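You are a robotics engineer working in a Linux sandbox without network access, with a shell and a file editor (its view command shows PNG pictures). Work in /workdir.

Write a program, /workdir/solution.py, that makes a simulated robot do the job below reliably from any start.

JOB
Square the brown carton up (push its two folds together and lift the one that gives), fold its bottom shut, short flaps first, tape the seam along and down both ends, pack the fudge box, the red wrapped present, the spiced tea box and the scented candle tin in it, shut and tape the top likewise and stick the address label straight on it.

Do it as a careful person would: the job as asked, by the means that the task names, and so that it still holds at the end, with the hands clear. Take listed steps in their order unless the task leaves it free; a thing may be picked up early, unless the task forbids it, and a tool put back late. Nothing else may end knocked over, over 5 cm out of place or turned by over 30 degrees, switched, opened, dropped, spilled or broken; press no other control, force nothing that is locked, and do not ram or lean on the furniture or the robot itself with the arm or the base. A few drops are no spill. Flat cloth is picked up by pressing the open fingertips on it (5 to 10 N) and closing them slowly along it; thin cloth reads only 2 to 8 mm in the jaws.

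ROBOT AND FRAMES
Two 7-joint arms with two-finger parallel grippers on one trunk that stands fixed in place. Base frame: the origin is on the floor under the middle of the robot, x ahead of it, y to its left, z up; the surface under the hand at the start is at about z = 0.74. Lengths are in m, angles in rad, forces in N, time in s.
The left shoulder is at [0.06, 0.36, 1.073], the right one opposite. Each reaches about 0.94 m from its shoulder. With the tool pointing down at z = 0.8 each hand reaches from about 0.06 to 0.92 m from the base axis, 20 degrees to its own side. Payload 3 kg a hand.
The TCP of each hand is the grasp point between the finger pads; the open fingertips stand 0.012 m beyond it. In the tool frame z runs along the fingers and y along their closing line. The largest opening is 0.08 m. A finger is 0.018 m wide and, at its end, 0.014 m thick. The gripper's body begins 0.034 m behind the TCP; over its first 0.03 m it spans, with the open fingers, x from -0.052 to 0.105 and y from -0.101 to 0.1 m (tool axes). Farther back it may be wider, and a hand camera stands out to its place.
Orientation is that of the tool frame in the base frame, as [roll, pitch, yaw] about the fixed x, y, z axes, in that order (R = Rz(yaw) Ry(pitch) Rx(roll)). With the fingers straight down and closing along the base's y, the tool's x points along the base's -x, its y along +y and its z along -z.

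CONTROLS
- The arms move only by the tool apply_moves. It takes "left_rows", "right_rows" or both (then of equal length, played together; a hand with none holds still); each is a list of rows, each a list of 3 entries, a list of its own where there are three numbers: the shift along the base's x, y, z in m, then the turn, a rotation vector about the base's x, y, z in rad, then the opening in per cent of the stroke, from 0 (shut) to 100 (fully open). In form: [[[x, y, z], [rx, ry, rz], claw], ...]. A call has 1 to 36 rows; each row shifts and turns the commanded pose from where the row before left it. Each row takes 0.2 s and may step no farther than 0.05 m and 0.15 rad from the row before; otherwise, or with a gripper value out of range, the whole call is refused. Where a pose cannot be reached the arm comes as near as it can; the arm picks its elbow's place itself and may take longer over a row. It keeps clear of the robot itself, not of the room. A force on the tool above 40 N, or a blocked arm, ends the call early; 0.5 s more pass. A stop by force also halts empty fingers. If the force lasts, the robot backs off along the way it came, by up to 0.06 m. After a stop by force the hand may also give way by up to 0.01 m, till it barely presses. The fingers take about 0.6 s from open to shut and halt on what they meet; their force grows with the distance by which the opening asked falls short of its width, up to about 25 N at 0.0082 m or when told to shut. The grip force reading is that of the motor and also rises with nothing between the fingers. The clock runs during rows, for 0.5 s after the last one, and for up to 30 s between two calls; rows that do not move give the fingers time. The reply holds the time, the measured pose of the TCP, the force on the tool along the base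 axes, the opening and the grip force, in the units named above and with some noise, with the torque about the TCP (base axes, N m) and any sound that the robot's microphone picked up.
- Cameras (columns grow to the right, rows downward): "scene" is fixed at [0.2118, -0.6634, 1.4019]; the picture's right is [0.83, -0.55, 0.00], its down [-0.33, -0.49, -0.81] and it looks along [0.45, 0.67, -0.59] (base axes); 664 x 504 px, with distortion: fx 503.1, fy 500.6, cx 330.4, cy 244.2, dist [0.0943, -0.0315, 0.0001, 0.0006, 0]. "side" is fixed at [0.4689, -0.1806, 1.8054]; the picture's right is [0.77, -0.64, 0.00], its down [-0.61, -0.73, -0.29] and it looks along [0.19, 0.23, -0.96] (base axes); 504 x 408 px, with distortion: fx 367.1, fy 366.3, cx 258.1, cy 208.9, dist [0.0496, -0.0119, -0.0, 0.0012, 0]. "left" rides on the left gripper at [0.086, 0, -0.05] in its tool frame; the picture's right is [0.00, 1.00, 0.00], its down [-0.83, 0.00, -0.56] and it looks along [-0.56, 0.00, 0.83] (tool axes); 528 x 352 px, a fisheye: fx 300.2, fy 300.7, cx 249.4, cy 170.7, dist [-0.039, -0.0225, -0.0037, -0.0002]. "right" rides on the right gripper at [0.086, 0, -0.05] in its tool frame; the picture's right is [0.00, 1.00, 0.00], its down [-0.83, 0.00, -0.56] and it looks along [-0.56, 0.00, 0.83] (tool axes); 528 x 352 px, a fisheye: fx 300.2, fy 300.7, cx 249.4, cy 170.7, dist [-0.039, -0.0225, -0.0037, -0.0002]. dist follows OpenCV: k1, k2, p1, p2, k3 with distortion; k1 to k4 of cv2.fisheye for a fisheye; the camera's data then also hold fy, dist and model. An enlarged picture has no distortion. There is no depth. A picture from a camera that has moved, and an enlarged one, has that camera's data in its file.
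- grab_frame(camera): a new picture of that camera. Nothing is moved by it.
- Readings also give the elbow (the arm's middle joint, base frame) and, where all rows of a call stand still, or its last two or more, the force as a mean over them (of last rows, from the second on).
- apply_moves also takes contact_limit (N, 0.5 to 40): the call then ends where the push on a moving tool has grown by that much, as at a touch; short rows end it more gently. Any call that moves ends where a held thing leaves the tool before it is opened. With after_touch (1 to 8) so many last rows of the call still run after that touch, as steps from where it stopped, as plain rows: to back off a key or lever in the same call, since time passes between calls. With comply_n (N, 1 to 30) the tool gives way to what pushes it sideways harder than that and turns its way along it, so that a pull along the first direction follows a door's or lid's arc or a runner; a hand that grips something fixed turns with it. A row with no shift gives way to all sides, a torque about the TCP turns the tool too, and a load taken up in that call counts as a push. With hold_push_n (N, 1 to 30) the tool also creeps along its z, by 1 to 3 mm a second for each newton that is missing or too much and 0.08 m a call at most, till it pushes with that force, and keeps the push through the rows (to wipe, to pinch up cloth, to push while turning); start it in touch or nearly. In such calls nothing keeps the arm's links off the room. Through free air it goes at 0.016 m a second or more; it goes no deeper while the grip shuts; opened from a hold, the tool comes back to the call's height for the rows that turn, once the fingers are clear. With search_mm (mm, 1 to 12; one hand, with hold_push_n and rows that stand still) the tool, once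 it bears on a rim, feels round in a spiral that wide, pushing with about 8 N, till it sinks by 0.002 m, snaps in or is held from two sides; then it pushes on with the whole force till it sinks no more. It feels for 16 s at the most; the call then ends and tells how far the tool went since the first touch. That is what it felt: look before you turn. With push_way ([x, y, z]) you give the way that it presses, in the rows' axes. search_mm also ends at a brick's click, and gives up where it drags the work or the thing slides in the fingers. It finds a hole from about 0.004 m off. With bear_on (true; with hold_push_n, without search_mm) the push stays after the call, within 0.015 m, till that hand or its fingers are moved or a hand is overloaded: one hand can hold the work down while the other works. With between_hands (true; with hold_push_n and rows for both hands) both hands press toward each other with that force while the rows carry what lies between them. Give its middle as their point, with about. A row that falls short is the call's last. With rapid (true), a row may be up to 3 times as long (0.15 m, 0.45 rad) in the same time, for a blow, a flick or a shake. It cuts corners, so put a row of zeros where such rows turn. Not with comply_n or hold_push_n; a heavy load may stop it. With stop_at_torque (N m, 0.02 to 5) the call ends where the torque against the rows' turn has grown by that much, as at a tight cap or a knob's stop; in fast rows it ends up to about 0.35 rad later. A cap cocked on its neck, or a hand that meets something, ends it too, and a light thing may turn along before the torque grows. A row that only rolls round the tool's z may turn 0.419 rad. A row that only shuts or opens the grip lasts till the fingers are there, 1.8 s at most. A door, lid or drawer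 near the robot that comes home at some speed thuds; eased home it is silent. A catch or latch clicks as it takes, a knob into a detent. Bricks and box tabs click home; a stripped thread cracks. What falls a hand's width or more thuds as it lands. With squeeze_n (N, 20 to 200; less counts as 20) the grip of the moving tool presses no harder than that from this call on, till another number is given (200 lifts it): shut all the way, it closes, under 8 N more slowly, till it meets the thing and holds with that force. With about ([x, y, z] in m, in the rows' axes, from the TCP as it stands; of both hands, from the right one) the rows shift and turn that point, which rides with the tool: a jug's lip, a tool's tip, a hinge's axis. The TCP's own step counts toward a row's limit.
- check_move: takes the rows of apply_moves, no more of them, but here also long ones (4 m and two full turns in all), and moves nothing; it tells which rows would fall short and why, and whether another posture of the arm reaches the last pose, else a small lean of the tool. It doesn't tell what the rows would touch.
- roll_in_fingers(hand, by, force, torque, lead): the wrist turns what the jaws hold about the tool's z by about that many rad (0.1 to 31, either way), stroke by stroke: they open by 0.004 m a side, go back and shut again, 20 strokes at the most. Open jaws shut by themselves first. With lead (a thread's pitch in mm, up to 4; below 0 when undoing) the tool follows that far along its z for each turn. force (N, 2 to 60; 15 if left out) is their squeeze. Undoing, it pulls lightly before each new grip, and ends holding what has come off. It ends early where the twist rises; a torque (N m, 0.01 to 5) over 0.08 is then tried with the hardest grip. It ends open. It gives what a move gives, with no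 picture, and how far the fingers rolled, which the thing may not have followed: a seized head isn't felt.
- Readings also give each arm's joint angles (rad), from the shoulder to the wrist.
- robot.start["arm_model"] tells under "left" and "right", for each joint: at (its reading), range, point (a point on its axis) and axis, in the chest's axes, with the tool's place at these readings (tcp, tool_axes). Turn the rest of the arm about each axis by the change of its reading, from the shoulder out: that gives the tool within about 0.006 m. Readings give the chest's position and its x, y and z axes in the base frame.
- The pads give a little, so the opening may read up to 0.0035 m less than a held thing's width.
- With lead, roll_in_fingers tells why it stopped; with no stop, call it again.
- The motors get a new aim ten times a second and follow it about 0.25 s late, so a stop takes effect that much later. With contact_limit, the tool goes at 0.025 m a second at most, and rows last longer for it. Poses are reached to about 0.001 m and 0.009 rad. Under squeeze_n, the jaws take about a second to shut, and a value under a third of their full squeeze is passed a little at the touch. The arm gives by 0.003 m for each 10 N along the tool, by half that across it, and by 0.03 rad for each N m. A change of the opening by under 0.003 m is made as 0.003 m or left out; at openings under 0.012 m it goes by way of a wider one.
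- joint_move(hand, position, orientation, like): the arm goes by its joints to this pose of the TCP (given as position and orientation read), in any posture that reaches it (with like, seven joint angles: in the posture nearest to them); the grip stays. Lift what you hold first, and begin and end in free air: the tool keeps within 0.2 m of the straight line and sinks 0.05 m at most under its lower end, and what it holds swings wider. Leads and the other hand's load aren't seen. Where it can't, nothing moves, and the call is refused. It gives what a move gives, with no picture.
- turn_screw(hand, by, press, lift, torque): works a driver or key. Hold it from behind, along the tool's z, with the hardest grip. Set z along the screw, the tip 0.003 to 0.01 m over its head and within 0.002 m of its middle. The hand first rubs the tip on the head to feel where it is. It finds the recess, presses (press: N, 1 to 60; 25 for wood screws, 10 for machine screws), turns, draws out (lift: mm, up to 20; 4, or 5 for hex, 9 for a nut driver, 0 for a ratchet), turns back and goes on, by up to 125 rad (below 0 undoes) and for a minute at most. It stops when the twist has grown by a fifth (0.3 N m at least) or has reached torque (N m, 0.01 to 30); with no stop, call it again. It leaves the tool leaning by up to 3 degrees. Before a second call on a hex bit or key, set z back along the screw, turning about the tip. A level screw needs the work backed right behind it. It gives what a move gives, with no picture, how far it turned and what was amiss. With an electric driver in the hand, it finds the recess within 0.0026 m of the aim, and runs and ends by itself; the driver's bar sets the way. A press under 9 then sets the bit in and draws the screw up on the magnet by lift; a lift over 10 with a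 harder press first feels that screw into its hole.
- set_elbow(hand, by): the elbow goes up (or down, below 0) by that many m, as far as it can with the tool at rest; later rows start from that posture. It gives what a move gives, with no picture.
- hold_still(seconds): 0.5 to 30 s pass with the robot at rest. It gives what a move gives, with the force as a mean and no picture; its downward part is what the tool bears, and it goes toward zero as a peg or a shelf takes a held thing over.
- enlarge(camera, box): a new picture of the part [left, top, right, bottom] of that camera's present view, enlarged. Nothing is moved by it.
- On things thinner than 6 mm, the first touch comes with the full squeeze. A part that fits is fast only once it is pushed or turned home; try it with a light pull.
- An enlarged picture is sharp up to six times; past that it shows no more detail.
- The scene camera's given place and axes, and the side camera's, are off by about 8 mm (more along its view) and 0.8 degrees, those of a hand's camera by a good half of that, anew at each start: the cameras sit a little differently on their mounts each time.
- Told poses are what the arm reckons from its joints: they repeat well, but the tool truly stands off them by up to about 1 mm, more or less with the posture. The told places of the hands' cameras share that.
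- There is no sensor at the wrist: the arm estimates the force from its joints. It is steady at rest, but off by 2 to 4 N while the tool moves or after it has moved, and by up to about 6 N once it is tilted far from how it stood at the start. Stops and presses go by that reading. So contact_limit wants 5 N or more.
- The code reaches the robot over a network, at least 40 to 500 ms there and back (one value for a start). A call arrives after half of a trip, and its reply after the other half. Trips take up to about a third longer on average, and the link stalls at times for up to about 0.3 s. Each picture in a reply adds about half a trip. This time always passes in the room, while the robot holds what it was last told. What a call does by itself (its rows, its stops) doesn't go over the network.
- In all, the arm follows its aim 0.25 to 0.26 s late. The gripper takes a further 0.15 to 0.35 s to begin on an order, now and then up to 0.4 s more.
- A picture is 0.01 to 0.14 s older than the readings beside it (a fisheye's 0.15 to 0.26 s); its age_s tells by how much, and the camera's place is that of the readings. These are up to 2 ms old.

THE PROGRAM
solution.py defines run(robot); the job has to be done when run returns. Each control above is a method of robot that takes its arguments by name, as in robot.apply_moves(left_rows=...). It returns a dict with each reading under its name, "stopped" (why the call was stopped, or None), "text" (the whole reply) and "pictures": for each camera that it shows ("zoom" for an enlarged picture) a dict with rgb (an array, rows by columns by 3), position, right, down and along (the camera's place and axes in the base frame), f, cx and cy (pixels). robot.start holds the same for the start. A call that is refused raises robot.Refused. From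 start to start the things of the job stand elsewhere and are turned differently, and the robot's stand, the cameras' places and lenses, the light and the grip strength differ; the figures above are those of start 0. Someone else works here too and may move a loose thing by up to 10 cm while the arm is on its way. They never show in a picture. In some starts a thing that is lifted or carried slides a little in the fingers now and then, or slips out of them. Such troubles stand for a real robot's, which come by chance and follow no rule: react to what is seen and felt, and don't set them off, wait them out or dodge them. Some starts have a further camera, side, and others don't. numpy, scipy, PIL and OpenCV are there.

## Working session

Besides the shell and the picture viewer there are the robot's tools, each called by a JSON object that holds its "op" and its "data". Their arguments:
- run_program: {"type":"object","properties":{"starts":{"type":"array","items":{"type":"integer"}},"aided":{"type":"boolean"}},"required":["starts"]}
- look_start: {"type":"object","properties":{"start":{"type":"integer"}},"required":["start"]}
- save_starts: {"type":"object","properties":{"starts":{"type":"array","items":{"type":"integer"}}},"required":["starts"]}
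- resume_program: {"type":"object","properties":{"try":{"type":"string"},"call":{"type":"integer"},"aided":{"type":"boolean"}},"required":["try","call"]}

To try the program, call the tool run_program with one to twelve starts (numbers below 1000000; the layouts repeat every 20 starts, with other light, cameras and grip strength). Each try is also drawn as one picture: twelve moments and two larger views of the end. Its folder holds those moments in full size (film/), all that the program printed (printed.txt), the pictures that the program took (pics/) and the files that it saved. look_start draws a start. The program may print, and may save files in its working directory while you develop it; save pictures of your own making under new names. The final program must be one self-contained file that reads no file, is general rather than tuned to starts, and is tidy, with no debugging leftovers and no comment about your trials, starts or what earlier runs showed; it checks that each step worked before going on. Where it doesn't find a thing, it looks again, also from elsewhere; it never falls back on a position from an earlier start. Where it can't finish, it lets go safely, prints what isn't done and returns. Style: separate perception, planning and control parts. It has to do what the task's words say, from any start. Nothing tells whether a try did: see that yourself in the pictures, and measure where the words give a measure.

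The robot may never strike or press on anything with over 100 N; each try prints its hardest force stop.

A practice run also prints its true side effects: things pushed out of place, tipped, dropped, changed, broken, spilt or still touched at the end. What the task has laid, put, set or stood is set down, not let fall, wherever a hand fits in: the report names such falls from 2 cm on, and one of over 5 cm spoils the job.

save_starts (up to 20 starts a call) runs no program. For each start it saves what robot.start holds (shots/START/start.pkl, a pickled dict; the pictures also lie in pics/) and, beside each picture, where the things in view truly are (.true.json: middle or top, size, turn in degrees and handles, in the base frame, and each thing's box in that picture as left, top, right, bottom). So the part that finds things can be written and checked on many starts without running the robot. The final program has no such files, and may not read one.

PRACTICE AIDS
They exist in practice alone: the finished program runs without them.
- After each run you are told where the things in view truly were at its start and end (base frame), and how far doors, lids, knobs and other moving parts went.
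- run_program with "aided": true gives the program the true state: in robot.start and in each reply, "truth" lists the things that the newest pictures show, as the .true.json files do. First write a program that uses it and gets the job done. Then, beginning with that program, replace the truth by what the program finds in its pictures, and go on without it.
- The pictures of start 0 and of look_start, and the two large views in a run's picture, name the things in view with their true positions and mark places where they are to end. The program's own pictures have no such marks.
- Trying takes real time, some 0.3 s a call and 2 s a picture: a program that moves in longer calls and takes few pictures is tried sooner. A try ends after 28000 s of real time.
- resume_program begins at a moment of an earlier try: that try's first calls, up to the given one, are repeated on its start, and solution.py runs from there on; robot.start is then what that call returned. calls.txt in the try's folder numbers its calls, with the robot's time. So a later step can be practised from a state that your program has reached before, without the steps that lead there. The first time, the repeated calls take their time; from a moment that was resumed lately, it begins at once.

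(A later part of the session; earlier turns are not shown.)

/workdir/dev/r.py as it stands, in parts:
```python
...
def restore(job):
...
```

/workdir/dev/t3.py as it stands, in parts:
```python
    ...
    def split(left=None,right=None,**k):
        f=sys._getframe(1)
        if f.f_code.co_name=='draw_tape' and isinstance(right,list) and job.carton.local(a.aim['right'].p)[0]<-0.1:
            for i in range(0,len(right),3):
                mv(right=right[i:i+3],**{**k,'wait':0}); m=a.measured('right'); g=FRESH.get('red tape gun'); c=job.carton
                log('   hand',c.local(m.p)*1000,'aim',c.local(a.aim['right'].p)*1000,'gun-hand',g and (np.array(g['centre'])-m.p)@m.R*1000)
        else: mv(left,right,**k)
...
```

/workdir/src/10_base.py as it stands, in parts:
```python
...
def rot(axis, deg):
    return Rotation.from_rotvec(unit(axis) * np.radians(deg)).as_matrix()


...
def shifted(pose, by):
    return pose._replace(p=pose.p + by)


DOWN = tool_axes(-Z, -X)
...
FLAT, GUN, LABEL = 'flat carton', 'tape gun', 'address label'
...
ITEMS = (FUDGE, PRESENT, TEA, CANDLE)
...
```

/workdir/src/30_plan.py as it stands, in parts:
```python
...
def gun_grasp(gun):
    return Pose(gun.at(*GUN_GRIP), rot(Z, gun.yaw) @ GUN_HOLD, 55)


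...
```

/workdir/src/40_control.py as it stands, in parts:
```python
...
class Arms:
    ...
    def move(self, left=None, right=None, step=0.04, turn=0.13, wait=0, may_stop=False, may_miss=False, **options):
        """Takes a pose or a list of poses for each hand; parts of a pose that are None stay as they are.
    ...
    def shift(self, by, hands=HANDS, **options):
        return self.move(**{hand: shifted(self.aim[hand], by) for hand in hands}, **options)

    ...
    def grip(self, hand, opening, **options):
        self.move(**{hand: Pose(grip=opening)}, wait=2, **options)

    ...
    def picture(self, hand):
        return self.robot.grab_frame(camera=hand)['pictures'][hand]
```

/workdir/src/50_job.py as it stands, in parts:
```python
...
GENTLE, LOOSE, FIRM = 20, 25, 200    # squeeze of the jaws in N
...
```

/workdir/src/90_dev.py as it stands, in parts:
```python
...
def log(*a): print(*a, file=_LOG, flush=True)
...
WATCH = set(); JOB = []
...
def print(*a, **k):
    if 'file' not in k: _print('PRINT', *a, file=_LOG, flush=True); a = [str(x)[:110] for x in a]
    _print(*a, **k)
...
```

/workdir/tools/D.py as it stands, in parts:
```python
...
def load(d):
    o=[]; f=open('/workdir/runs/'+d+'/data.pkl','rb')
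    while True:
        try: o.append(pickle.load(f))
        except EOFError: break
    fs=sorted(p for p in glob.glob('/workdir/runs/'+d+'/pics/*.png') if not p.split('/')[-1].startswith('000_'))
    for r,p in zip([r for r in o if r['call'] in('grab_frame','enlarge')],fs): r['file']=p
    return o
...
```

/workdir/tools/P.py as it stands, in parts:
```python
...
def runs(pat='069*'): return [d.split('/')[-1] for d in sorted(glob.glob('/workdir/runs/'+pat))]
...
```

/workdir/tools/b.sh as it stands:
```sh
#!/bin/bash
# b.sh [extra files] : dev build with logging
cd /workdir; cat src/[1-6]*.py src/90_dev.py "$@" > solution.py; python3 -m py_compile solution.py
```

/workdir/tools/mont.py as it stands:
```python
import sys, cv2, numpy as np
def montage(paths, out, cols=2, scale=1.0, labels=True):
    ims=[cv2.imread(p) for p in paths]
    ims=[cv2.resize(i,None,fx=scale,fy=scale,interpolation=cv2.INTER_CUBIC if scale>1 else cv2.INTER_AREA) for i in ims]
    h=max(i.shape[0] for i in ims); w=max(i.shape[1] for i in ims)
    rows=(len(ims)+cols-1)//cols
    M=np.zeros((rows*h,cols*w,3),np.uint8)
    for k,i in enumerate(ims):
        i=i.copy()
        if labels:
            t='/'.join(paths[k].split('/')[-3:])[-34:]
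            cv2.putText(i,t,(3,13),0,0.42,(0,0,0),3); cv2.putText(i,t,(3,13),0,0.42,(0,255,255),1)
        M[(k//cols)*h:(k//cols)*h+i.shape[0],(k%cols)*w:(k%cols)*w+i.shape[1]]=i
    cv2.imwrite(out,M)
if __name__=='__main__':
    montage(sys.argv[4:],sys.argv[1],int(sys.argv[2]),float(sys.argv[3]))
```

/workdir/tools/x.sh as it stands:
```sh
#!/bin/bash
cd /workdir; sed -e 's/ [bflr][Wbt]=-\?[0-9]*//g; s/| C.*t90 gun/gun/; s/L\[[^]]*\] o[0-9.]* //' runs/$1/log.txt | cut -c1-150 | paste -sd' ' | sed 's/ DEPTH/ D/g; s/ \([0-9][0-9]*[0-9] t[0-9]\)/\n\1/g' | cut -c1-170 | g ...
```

{"op": "run_program", "data": {"starts": [66], "aided": true}}

```text
start 66: the program ran to its end; ended at 4 s after 3 calls; force stops 0; side effects: none; picture: runs/092_start66/film.png
truly, at the start (base frame, m): brown carton middle [0.644, -0.047, 0.742], turned -76.0 degrees; fudge box middle [0.637, 0.201, 0.761], turned -9.0 degrees; brown carton inside top [0.601, -0.058, 0.818], turned -76.0 degrees; red wrapped present middle [0.55, 0.305, 0.763], turned -7.0 degrees; spiced tea box middle [0.65, 0.292, 0.765], turned -4.0 degrees; scented candle tin middle [0.54, 0.212, 0.764], turned -97.0 degrees; address label middle [0.765, 0.223, 0.815], turned -107.0 degrees; brown carton back bottom flap middle [0.593, -0.214, 0.751], turned to 0.0 degrees (shut 90.0, open 0.0); brown carton back wall middle [0.679, -0.193, 0.751], turned to 178.0 degrees (shut 90.0, open 0.0); plywood mat middle [0.595, 0.252, 0.743], turned -97.0 degrees; brown carton right bottom flap middle [0.605, -0.247, 0.744], turned to -0.0 degrees (shut 90.0, open 0.0); brown carton right wall middle [0.687, -0.228, 0.744], turned to 2.0 degrees (shut 90.0, open 0.0); brown carton front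 bottom flap middle [0.558, -0.068, 0.742], turned to 0.0 degrees (shut 90.0, open 0.0); brown carton left bottom flap middle [0.553, -0.033, 0.748], turned to 0.0 degrees (shut 90.0, open 0.0); brown carton back top flap middle [0.765, -0.172, 0.751], turned to 0.0 degrees (shut 90.0, open 0.0); brown carton left wall middle [0.636, -0.013, 0.748], turned to 2.0 degrees (shut 90.0, open 0.0)
truly, at the end (base frame, m): brown carton middle [0.644, -0.047, 0.742], turned -76.0 degrees; fudge box middle [0.637, 0.201, 0.761], turned -9.0 degrees; brown carton inside top [0.601, -0.058, 0.818], turned -76.0 degrees; red wrapped present middle [0.55, 0.305, 0.763], turned -7.0 degrees; spiced tea box middle [0.65, 0.292, 0.765], turned -4.0 degrees; scented candle tin middle [0.54, 0.212, 0.764], turned -97.0 degrees; address label middle [0.765, 0.223, 0.815], turned -107.0 degrees; brown carton back top flap middle [0.765, -0.172, 0.751], turned to 0.0 degrees (shut 90.0, open 0.0); leaflet middle [1.031, -0.108, 0.873], turned -91.0 degrees; brown carton right top flap middle [0.77, -0.207, 0.744], turned to -0.0 degrees (shut 90.0, open 0.0); brown carton front top flap middle [0.73, -0.027, 0.742], turned to 0.0 degrees (shut 90.0, open 0.0); brown carton left top flap middle [0.718, 0.007, 0.748], turned to 0.0 degrees (shut 90.0, open 0.0); brown carton back wall middle [0.679, -0.193, 0.751], turned to 178.0 degrees (shut 90.0, open 0.0); plywood mat middle [0.595, 0.252, 0.743], turned -97.0 degrees; brown carton right wall middle [0.687, -0.228, 0.744], turned to 2.0 degrees (shut 90.0, open 0.0); brown carton left wall middle [0.636, -0.013, 0.748], turned to 2.0 degrees (shut 90.0, open 0.0)
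truly, parts that move: brown carton back bottom flap turns from 90 (shut) to 0 (open) degrees: 0 at the start, 0 to 0 on the way, 0 at the end; brown carton back wall turns from 90 (shut) to 0 (open) degrees: 178 at the start, 178 to 178 on the way, 178 at the end; brown carton right bottom flap turns from 90 (shut) to 0 (open) degrees: -0 at the start, -0 to -0 on the way, -0 at the end; brown carton right wall turns from 90 (shut) to 0 (open) degrees: 2 at the start, 2 to 2 on the way, 2 at the end; brown carton front bottom flap turns from 90 (shut) to 0 (open) degrees: 0 at the start, 0 to 0 on the way, 0 at the end; brown carton left bottom flap turns from 90 (shut) to 0 (open) degrees: 0 at the start, 0 to 0 on the way, 0 at the end; brown carton back top flap turns from 90 (shut) to 0 (open) degrees: 0 at the start, 0 to 0 on the way, 0 at the end; brown carton left wall turns from 90 (shut) to 0 (open) degrees: 2 at the start, 2 to 2 on the way, 2 at the end
```

```bash
cd /workdir && cp runs/092_start66/pics/*zoom.png /tmp/m.png; cp old/final_083.py solution.py
```

```text
(no output)
```

View /tmp/m.png

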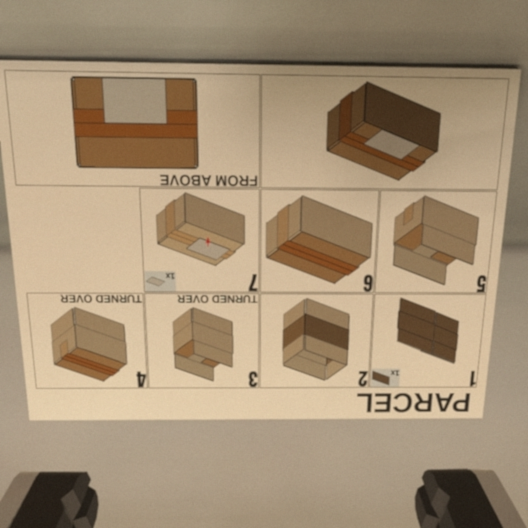

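```bash
cd /workdir && cat > tools/slips.py <<'E'
import sys; sys.path.insert(0,'/workdir/tools'); from P import *
from scipy.spatial.transform import Rotation as Ro
tot=0
for d in sum([runs(p) for p in sys.argv[1:]],[]):
    if not os.path.exists('/workdir/runs/%s/data.pkl'%d): continue
    try: D=load(d)
    except Exception as e: continue
    last={}; out=[]; n=0
    for r in D:
        if r['call']!='apply_moves': continue
        w=(r['who'][0] if r['who'] else '').split(':')[0]
        for name,h,wd in [('red tape gun','right',0.022)]+[(i.name,'left',i.width) for i in ITEMS]:
            t=r['fresh'].get(name)
            if not t: continue
            R=Ro.from_euler('xyz',r[h+'_orientation']).as_matrix(); rel=(np.array(t['centre'])-r[h+'_position'])@R
            if h=='right': rel=rel@(rot(Y,-17.5)@DOWN).T
            held=r[h+'_grip_force']>10 and np.linalg.norm(rel)<(0.13 if h=='right' else 0.05) and r[h+'_opening']>0.015
            if name in last and r[h+'_grip_force']>10:
                m=np.linalg.norm(rel-last[name][0])
                if m>(0.0045 if h=='left' else 0.008) : out.append('%s@%d %s %s->%s o%.0f dt%.0f'%(name[:8],r['n'],w,np.round(last[name][0]*1000).astype(int),np.round(rel*1000).astype(int),r[h+'_opening']*1000,r['time']-last[name][1]))
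            if held: n+=name not in last; last[name]=(rel,last.get(name,(0,r['time']))[1])
            else: last.pop(name,None)
    tot+=n
    if out: print(d,n,out[:3])
print(tot)
E
python3 tools/slips.py '06*' '07*' '082*' | cut -c1-330
```

```text
070_start39 7 ['red tape@249 take_gun [40 17  0]->[  13  -22 -137] o0 dt2']
076_start53 1 ['red tape@129 hold_top [43 25 -1]->[49 18  4] o22 dt38', 'red tape@133 draw_tape [50 20  2]->[53 17 11] o22 dt48', 'red tape@143 lay_gun_down [53 17 11]->[ 53  18 -10] o22 dt73']
076_start54 6 ['red wrap@177 set_down [ 0  1 15]->[-1  0 20] o46 dt6']
078_start56 1 ['red tape@114 lay_gun_down [42 17  2]->[ -53 -232 -268] o0 dt68']
078_start64 6 ['red tape@351 lay_gun_down [42 17 -1]->[  84    4 -264] o0 dt72']
082_start40 6 ['red wrap@179 set_down [-1  1 14]->[-2  0 21] o46 dt6']
082_start56 7 ['red wrap@197 set_down [ 0  0 13]->[-1  0 22] o46 dt5']
174
```

```bash
cd /workdir && for d in runs/069* runs/070* runs/075* runs/078* runs/082* runs/083*; do p=$(grep -hE "Trouble|Fault|Stopped|Failure" $d/printed.txt | cut -c1-60 | uniq | head -3 | tr '\n' '|'); [ -n "$p" ] && echo "$d $p"; done; ls -d runs/069* runs/070* runs/075* runs/078* runs/082* runs/083* | wc -l; grep -c . runs/083_start73/printed.txt; grep -n -i -E "slip|slid|moved" runs/0[678]*/printed.txt | head
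```

```text
runs/069_start29 Trouble('a pose was out of reach')|
runs/069_start32 Trouble('a move was stopped: stopped in row 12 (right hand):|
runs/069_start33 Trouble('a move was stopped: stopped in row 3 (left hand): t|
runs/069_start34 Trouble('a pose was out of reach')|
runs/069_start35 Trouble('a pose was out of reach')|
runs/069_start37 Trouble('a move was stopped: stopped in row 14 (right hand):|
runs/070_start38 Trouble: a move was stopped: stopped in row 5 (right hand): |Fault: the tape gun is not in the hand|Trouble: the tape gun was not found|
runs/070_start39 Trouble: a move was stopped: stopped in row 7 (right hand): |Fault: the tape gun is not in the hand|
runs/070_start40 Trouble: a move was stopped: stopped in row 14 (right hand):|Fault: the tape gun is not in the hand|Trouble: the tape gun was not found|
runs/070_start43 Trouble: the address label was not found|Fault: the label is not on the carton|
runs/075_start46 Trouble: the long flaps are not down|Fault: the flaps did not stay shut|Trouble: a pose was out of reach|
runs/075_start53 Fault: there is no tape on the near end|Stopped: there is no tape on the near end.|
runs/075_start54 Trouble: stopped in row 5 (left hand): the held thing left t|Fault: the fudge box is not in the carton|Trouble: the spiced tea box could not be set down|
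runs/075_start56 Trouble: stopped in row 7 (right hand): the held thing left |Fault: the tape gun is not in the hand|Fault: the tape gun does not lie in its place|
runs/078_start40 Trouble: a pose was out of reach|Fault: the near flap stands at -1 degrees instead of -63|Trouble: a pose was out of reach|
runs/078_start46 Trouble: a pose was out of reach|Fault: the far flap stands at -38 degrees instead of -63|Trouble: a pose was out of reach|
runs/078_start53 Trouble: a pose was out of reach|Fault: the fudge box is not in the carton|
runs/078_start56 Trouble: stopped in row 21 (right hand): the held thing left|Trouble('the tape gun was not found')|
runs/078_start58 Trouble: a pose was out of reach|Fault: the near flap stands at -41 degrees instead of -63|Trouble: a pose was out of reach|
runs/078_start59 Trouble: a pose was out of reach|Fault: the fudge box is not in the carton|
runs/078_start60 Trouble: a pose was out of reach|Fault: the near flap stands at -40 degrees instead of -63|Trouble: a pose was out of reach|
runs/078_start61 Trouble: a pose was out of reach|Fault: the fudge box is not in the carton|
runs/078_start62 Trouble: a pose was out of reach|Fault: the near flap stands at -1 degrees instead of -63|Trouble: a pose was out of reach|
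runs/078_start63 Trouble: a pose was out of reach|Fault: the near flap stands at -2 degrees instead of -63|Trouble: a pose was out of reach|
runs/078_start64 Trouble: a pose was out of reach|Fault: the far flap stands at -38 degrees instead of -63|Trouble: a pose was out of reach|
runs/078_start65 Trouble: a pose was out of reach|Fault: the near flap stands at -0 degrees instead of -63|Trouble: a pose was out of reach|
runs/082_start56 Trouble: stopped in row 3 (left hand): the held thing left t|Fault: the red wrapped present is not in the carton|
runs/082_start60 Fault: there is no tape on the far end|Trouble: the fudge box was not found|Fault: the fudge box is not in the carton|
runs/083_start73 Fault: the flaps did not stay shut|Trouble: the tape gun was not found|Fault: the flaps did not stay shut|
60
11
```

```bash
cd /workdir && grep -E "fetch_gun|hover_over|SEE tape" runs/082_start53/log.txt | cut -c1-90 | tail -9; python3 tools/res.py 082_start53 253 > dev/r.py; cat > dev/t7.py <<'E'
def main(job, steps):
    restore(job); arms = job.arms; WATCH.add('red tape gun'); arms.aim['left'] = arms.aim['left']._replace(grip=90)
    gun = job.places[GUN]
    for s in (0, 0.012, 0.025, 0.04, 0.07):
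        g = shifted(gun_grasp(gun), -s * gun.u)
        arms.move(right=[shifted(g, 0.04 * Z), g], step=0.01); arms.grip('right', 0, squeeze_n=FIRM)
        arms.shift(0.06 * Z + 0.0 * X, ['right'], step=0.02); log('S', s)
        arms.picture('right')
        arms.move(right=shifted(g._replace(grip=None), 0.001 * Z), step=0.005); arms.grip('right', 55)
E
tools/b.sh dev/r.py dev/t7.py
```

```text
252 t589 hover_over:1216 L[-1, 7, 17] o72.2 R[-1, 1, -1] o44.0 q-0.27 g0 | C[0.596, -0.01,
SEE tape gun  1 ['e0.68 c0.83'] [ 0.6459 -0.4122  0.769 ] 8.1 err [0.9 0.8 0. ] 0.1
254 t592 fetch_gun:1431 L[0, 7, 17] o72.2 R[0, 1, 0] o44.0 q-0.14 g0 | C[0.596, -0.01, 0.7
255 t594 fetch_gun:1432 L[0, 6, 17] o72.2 R[0, 1, 0] o22.0 q-0.15 g20 | C[0.596, -0.01, 0.
256 t596 fetch_gun:1436 L[0, 7, 17] o72.2 R[0, 2, -5] o22.0 q0.03 g20 | C[0.596, -0.01, 0.
257 t600 fetch_gun:1437 L[0, 6, 17] o72.2 R[-1, 1, -5] o22.0 q-0.11 g20 | C[0.596, -0.01, 
294 t697 hover_over:1216 L[1, 1, -2] o32.0 R[1, 1, 0] o80.0 q0.09 g0 | C[0.597, -0.011, 0.
295 t698 hover_over:1216 L[2, 1, -1] o32.0 R[1, 1, 0] o80.0 q0.09 g0 | C[0.597, -0.011, 0.
SEE tape gun  1 ['e0.99 c1.00'] [ 0.6422 -0.4113  0.769 ] 8.3 err [-1.8  0.7  0. ] -0.7
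```

{"op": "resume_program", "data": {"try": "082_start53", "call": 253, "aided": true}}

```text
start 53: the program ran to its end; ended at 644 s after 30 calls; force stops 0; side effects: parcel back top is still touched; parcel front top is still touched; picture: runs/093_start53/film.png
truly, at the start (base frame, m): brown carton middle [0.658, -0.059, 0.742], turned -64.0 degrees; fudge box middle [0.627, 0.199, 0.761], turned -2.0 degrees; brown carton inside top [0.618, -0.079, 0.818], turned -64.0 degrees; red wrapped present middle [0.529, 0.293, 0.763], turned 0.0 degrees; spiced tea box middle [0.629, 0.291, 0.765], turned 3.0 degrees; scented candle tin middle [0.529, 0.199, 0.764], turned -90.0 degrees; address label middle [0.742, 0.214, 0.815], turned -82.0 degrees; brown carton front bottom flap middle [0.578, -0.098, 0.742], turned to 0.0 degrees (shut 90.0, open 0.0); brown carton left bottom flap middle [0.566, -0.065, 0.748], turned to 0.0 degrees (shut 90.0, open 0.0); plywood mat middle [0.579, 0.245, 0.743], turned -90.0 degrees; brown carton left wall middle [0.642, -0.028, 0.748], turned to 2.0 degrees (shut 90.0, open 0.0); brown carton back bottom flap middle [0.644, -0.233, 0.751], turned to 0.0 degrees (shut 90.0, open 0.0); brown carton back wall middle [0.724, -0.194, 0.751], turned to 178.0 degrees (shut 90.0, open 0.0); brown carton left top flap middle [0.719, 0.01, 0.748], turned to 0.0 degrees (shut 90.0, open 0.0); brown carton front top flap middle [0.738, -0.02, 0.742], turned to 0.0 degrees (shut 90.0, open 0.0); brown carton back top flap middle [0.804, -0.155, 0.751], turned to 0.0 degrees (shut 90.0, open 0.0)
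truly, at the end (base frame, m): brown carton middle [0.596, -0.011, 0.792], turned -9.0 degrees; fudge box middle [0.652, -0.099, 0.762], turned -101.0 degrees; brown carton inside top [0.583, -0.086, 0.748], turned -9.0 degrees; red wrapped present middle [0.52, -0.078, 0.764], turned -101.0 degrees; spiced tea box middle [0.584, -0.108, 0.762], turned -99.0 degrees; scented candle tin middle [0.595, -0.043, 0.762], turned 170.0 degrees; address label middle [0.742, 0.214, 0.815], turned -82.0 degrees; brown carton left top flap middle [0.514, -0.073, 0.839], turned to 90.0 degrees (shut 90.0, open 0.0); brown carton left wall middle [0.476, -0.069, 0.792], turned to 87.5 degrees (shut 90.0, open 0.0); brown carton front top flap middle [0.59, -0.048, 0.843], turned to 90.3 degrees (shut 90.0, open 0.0); brown carton back top flap middle [0.583, -0.125, 0.843], turned to 90.3 degrees (shut 90.0, open 0.0); brown carton left bottom flap middle [0.514, -0.073, 0.745], turned to 89.7 degrees (shut 90.0, open 0.0); brown carton back wall middle [0.577, -0.163, 0.792], turned to 92.5 degrees (shut 90.0, open 0.0); red tape gun middle [0.65, -0.411, 0.769], turned 8.0 degrees; brown carton front bottom flap middle [0.59, -0.048, 0.742], turned to 90.0 degrees (shut 90.0, open 0.0); brown carton back bottom flap middle [0.583, -0.125, 0.742], turned to 90.0 degrees (shut 90.0, open 0.0)
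truly, parts that move: brown carton front bottom flap turns from 90 (shut) to 0 (open) degrees: 0 at the start, -78.3 to 90.3 on the way, 90 at the end; brown carton left bottom flap turns from 90 (shut) to 0 (open) degrees: 0 at the start, 0 to 122.5 on the way, 89.7 at the end; brown carton left wall turns from 90 (shut) to 0 (open) degrees: 2 at the start, 2 to 135 on the way, 87.5 at the end; brown carton back bottom flap turns from 90 (shut) to 0 (open) degrees: 0 at the start, -62 to 90.3 on the way, 90 at the end; brown carton back wall turns from 90 (shut) to 0 (open) degrees: 178 at the start, 45 to 178 on the way, 92.5 at the end; brown carton left top flap turns from 90 (shut) to 0 (open) degrees: 0 at the start, -65.2 to 124.2 on the way, 90 at the end; brown carton front top flap turns from 90 (shut) to 0 (open) degrees: 0 at the start, -79.2 to 90.3 on the way, 90.3 at the end; brown carton back top flap turns from 90 (shut) to 0 (open) degrees: 0 at the start, -62.8 to 90.3 on the way, 90.3 at the end
```

```bash
cd /workdir && tools/x.sh 093_start53 " S |EXC"; python3 tools/mont.py /tmp/m.png 3 0.8 $(ls runs/093_start53/pics/*right.png | tail -5)
```

```text
256 t596  R[0, 1, -4] o22.0 q0.10 g19 gun[0.645, -0.412, 0.828] y8.0 t1 S 0
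262 t607  R[0, 1, -4] o22.0 q0.15 g20 gun[0.644, -0.411, 0.822] y8.0 t6 S 0.012
268 t618  R[-1, 1, -4] o22.0 q0.00 g20 gun[0.643, -0.413, 0.809] y8.0 t17 S 0.025
274 t629  R[-1, 4, -2] o22.0 q-0.03 g20 gun[0.645, -0.412, 0.806] y8.0 t15 S 0.04
280 t639  R[0, 1, -3] o22.0 q-0.13 g20 gun[0.647, -0.411, 0.801] y8.0 t13 S 0.07
```

View /tmp/m.png

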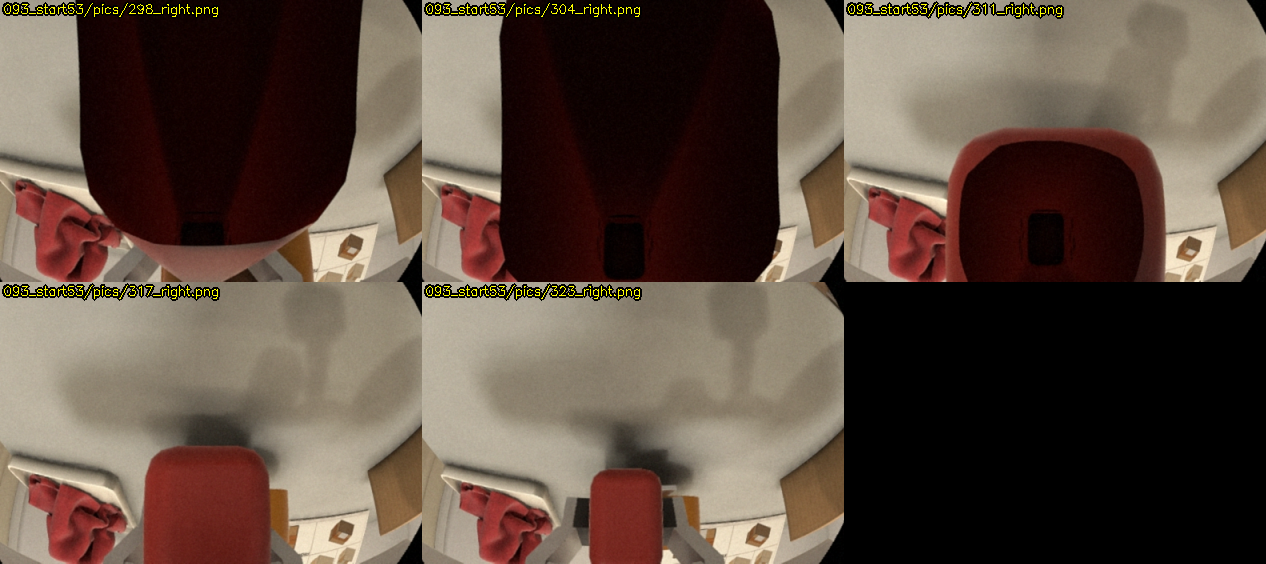

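```bash
cd /workdir && cat tools/f.sh tools/b.sh && tools/f.sh && diff solution.py old/final_083.py && echo same && wc -l src/*.py solution.py
```

```text
#!/bin/bash
# final build
cd /workdir; cat src/[1-6]*.py > solution.py; python3 -m py_compile solution.py
#!/bin/bash
# b.sh [extra files] : dev build with logging
cd /workdir; cat src/[1-6]*.py src/90_dev.py "$@" > solution.py; python3 -m py_compile solution.py
same
   160 src/10_base.py
   119 src/20_percept.py
   253 src/21_fit.py
   106 src/22_eyes.py
   310 src/30_plan.py
   189 src/40_control.py
   510 src/50_job.py
    15 src/60_run.py
    80 src/90_dev.py
  1662 solution.py
  3404 total
```

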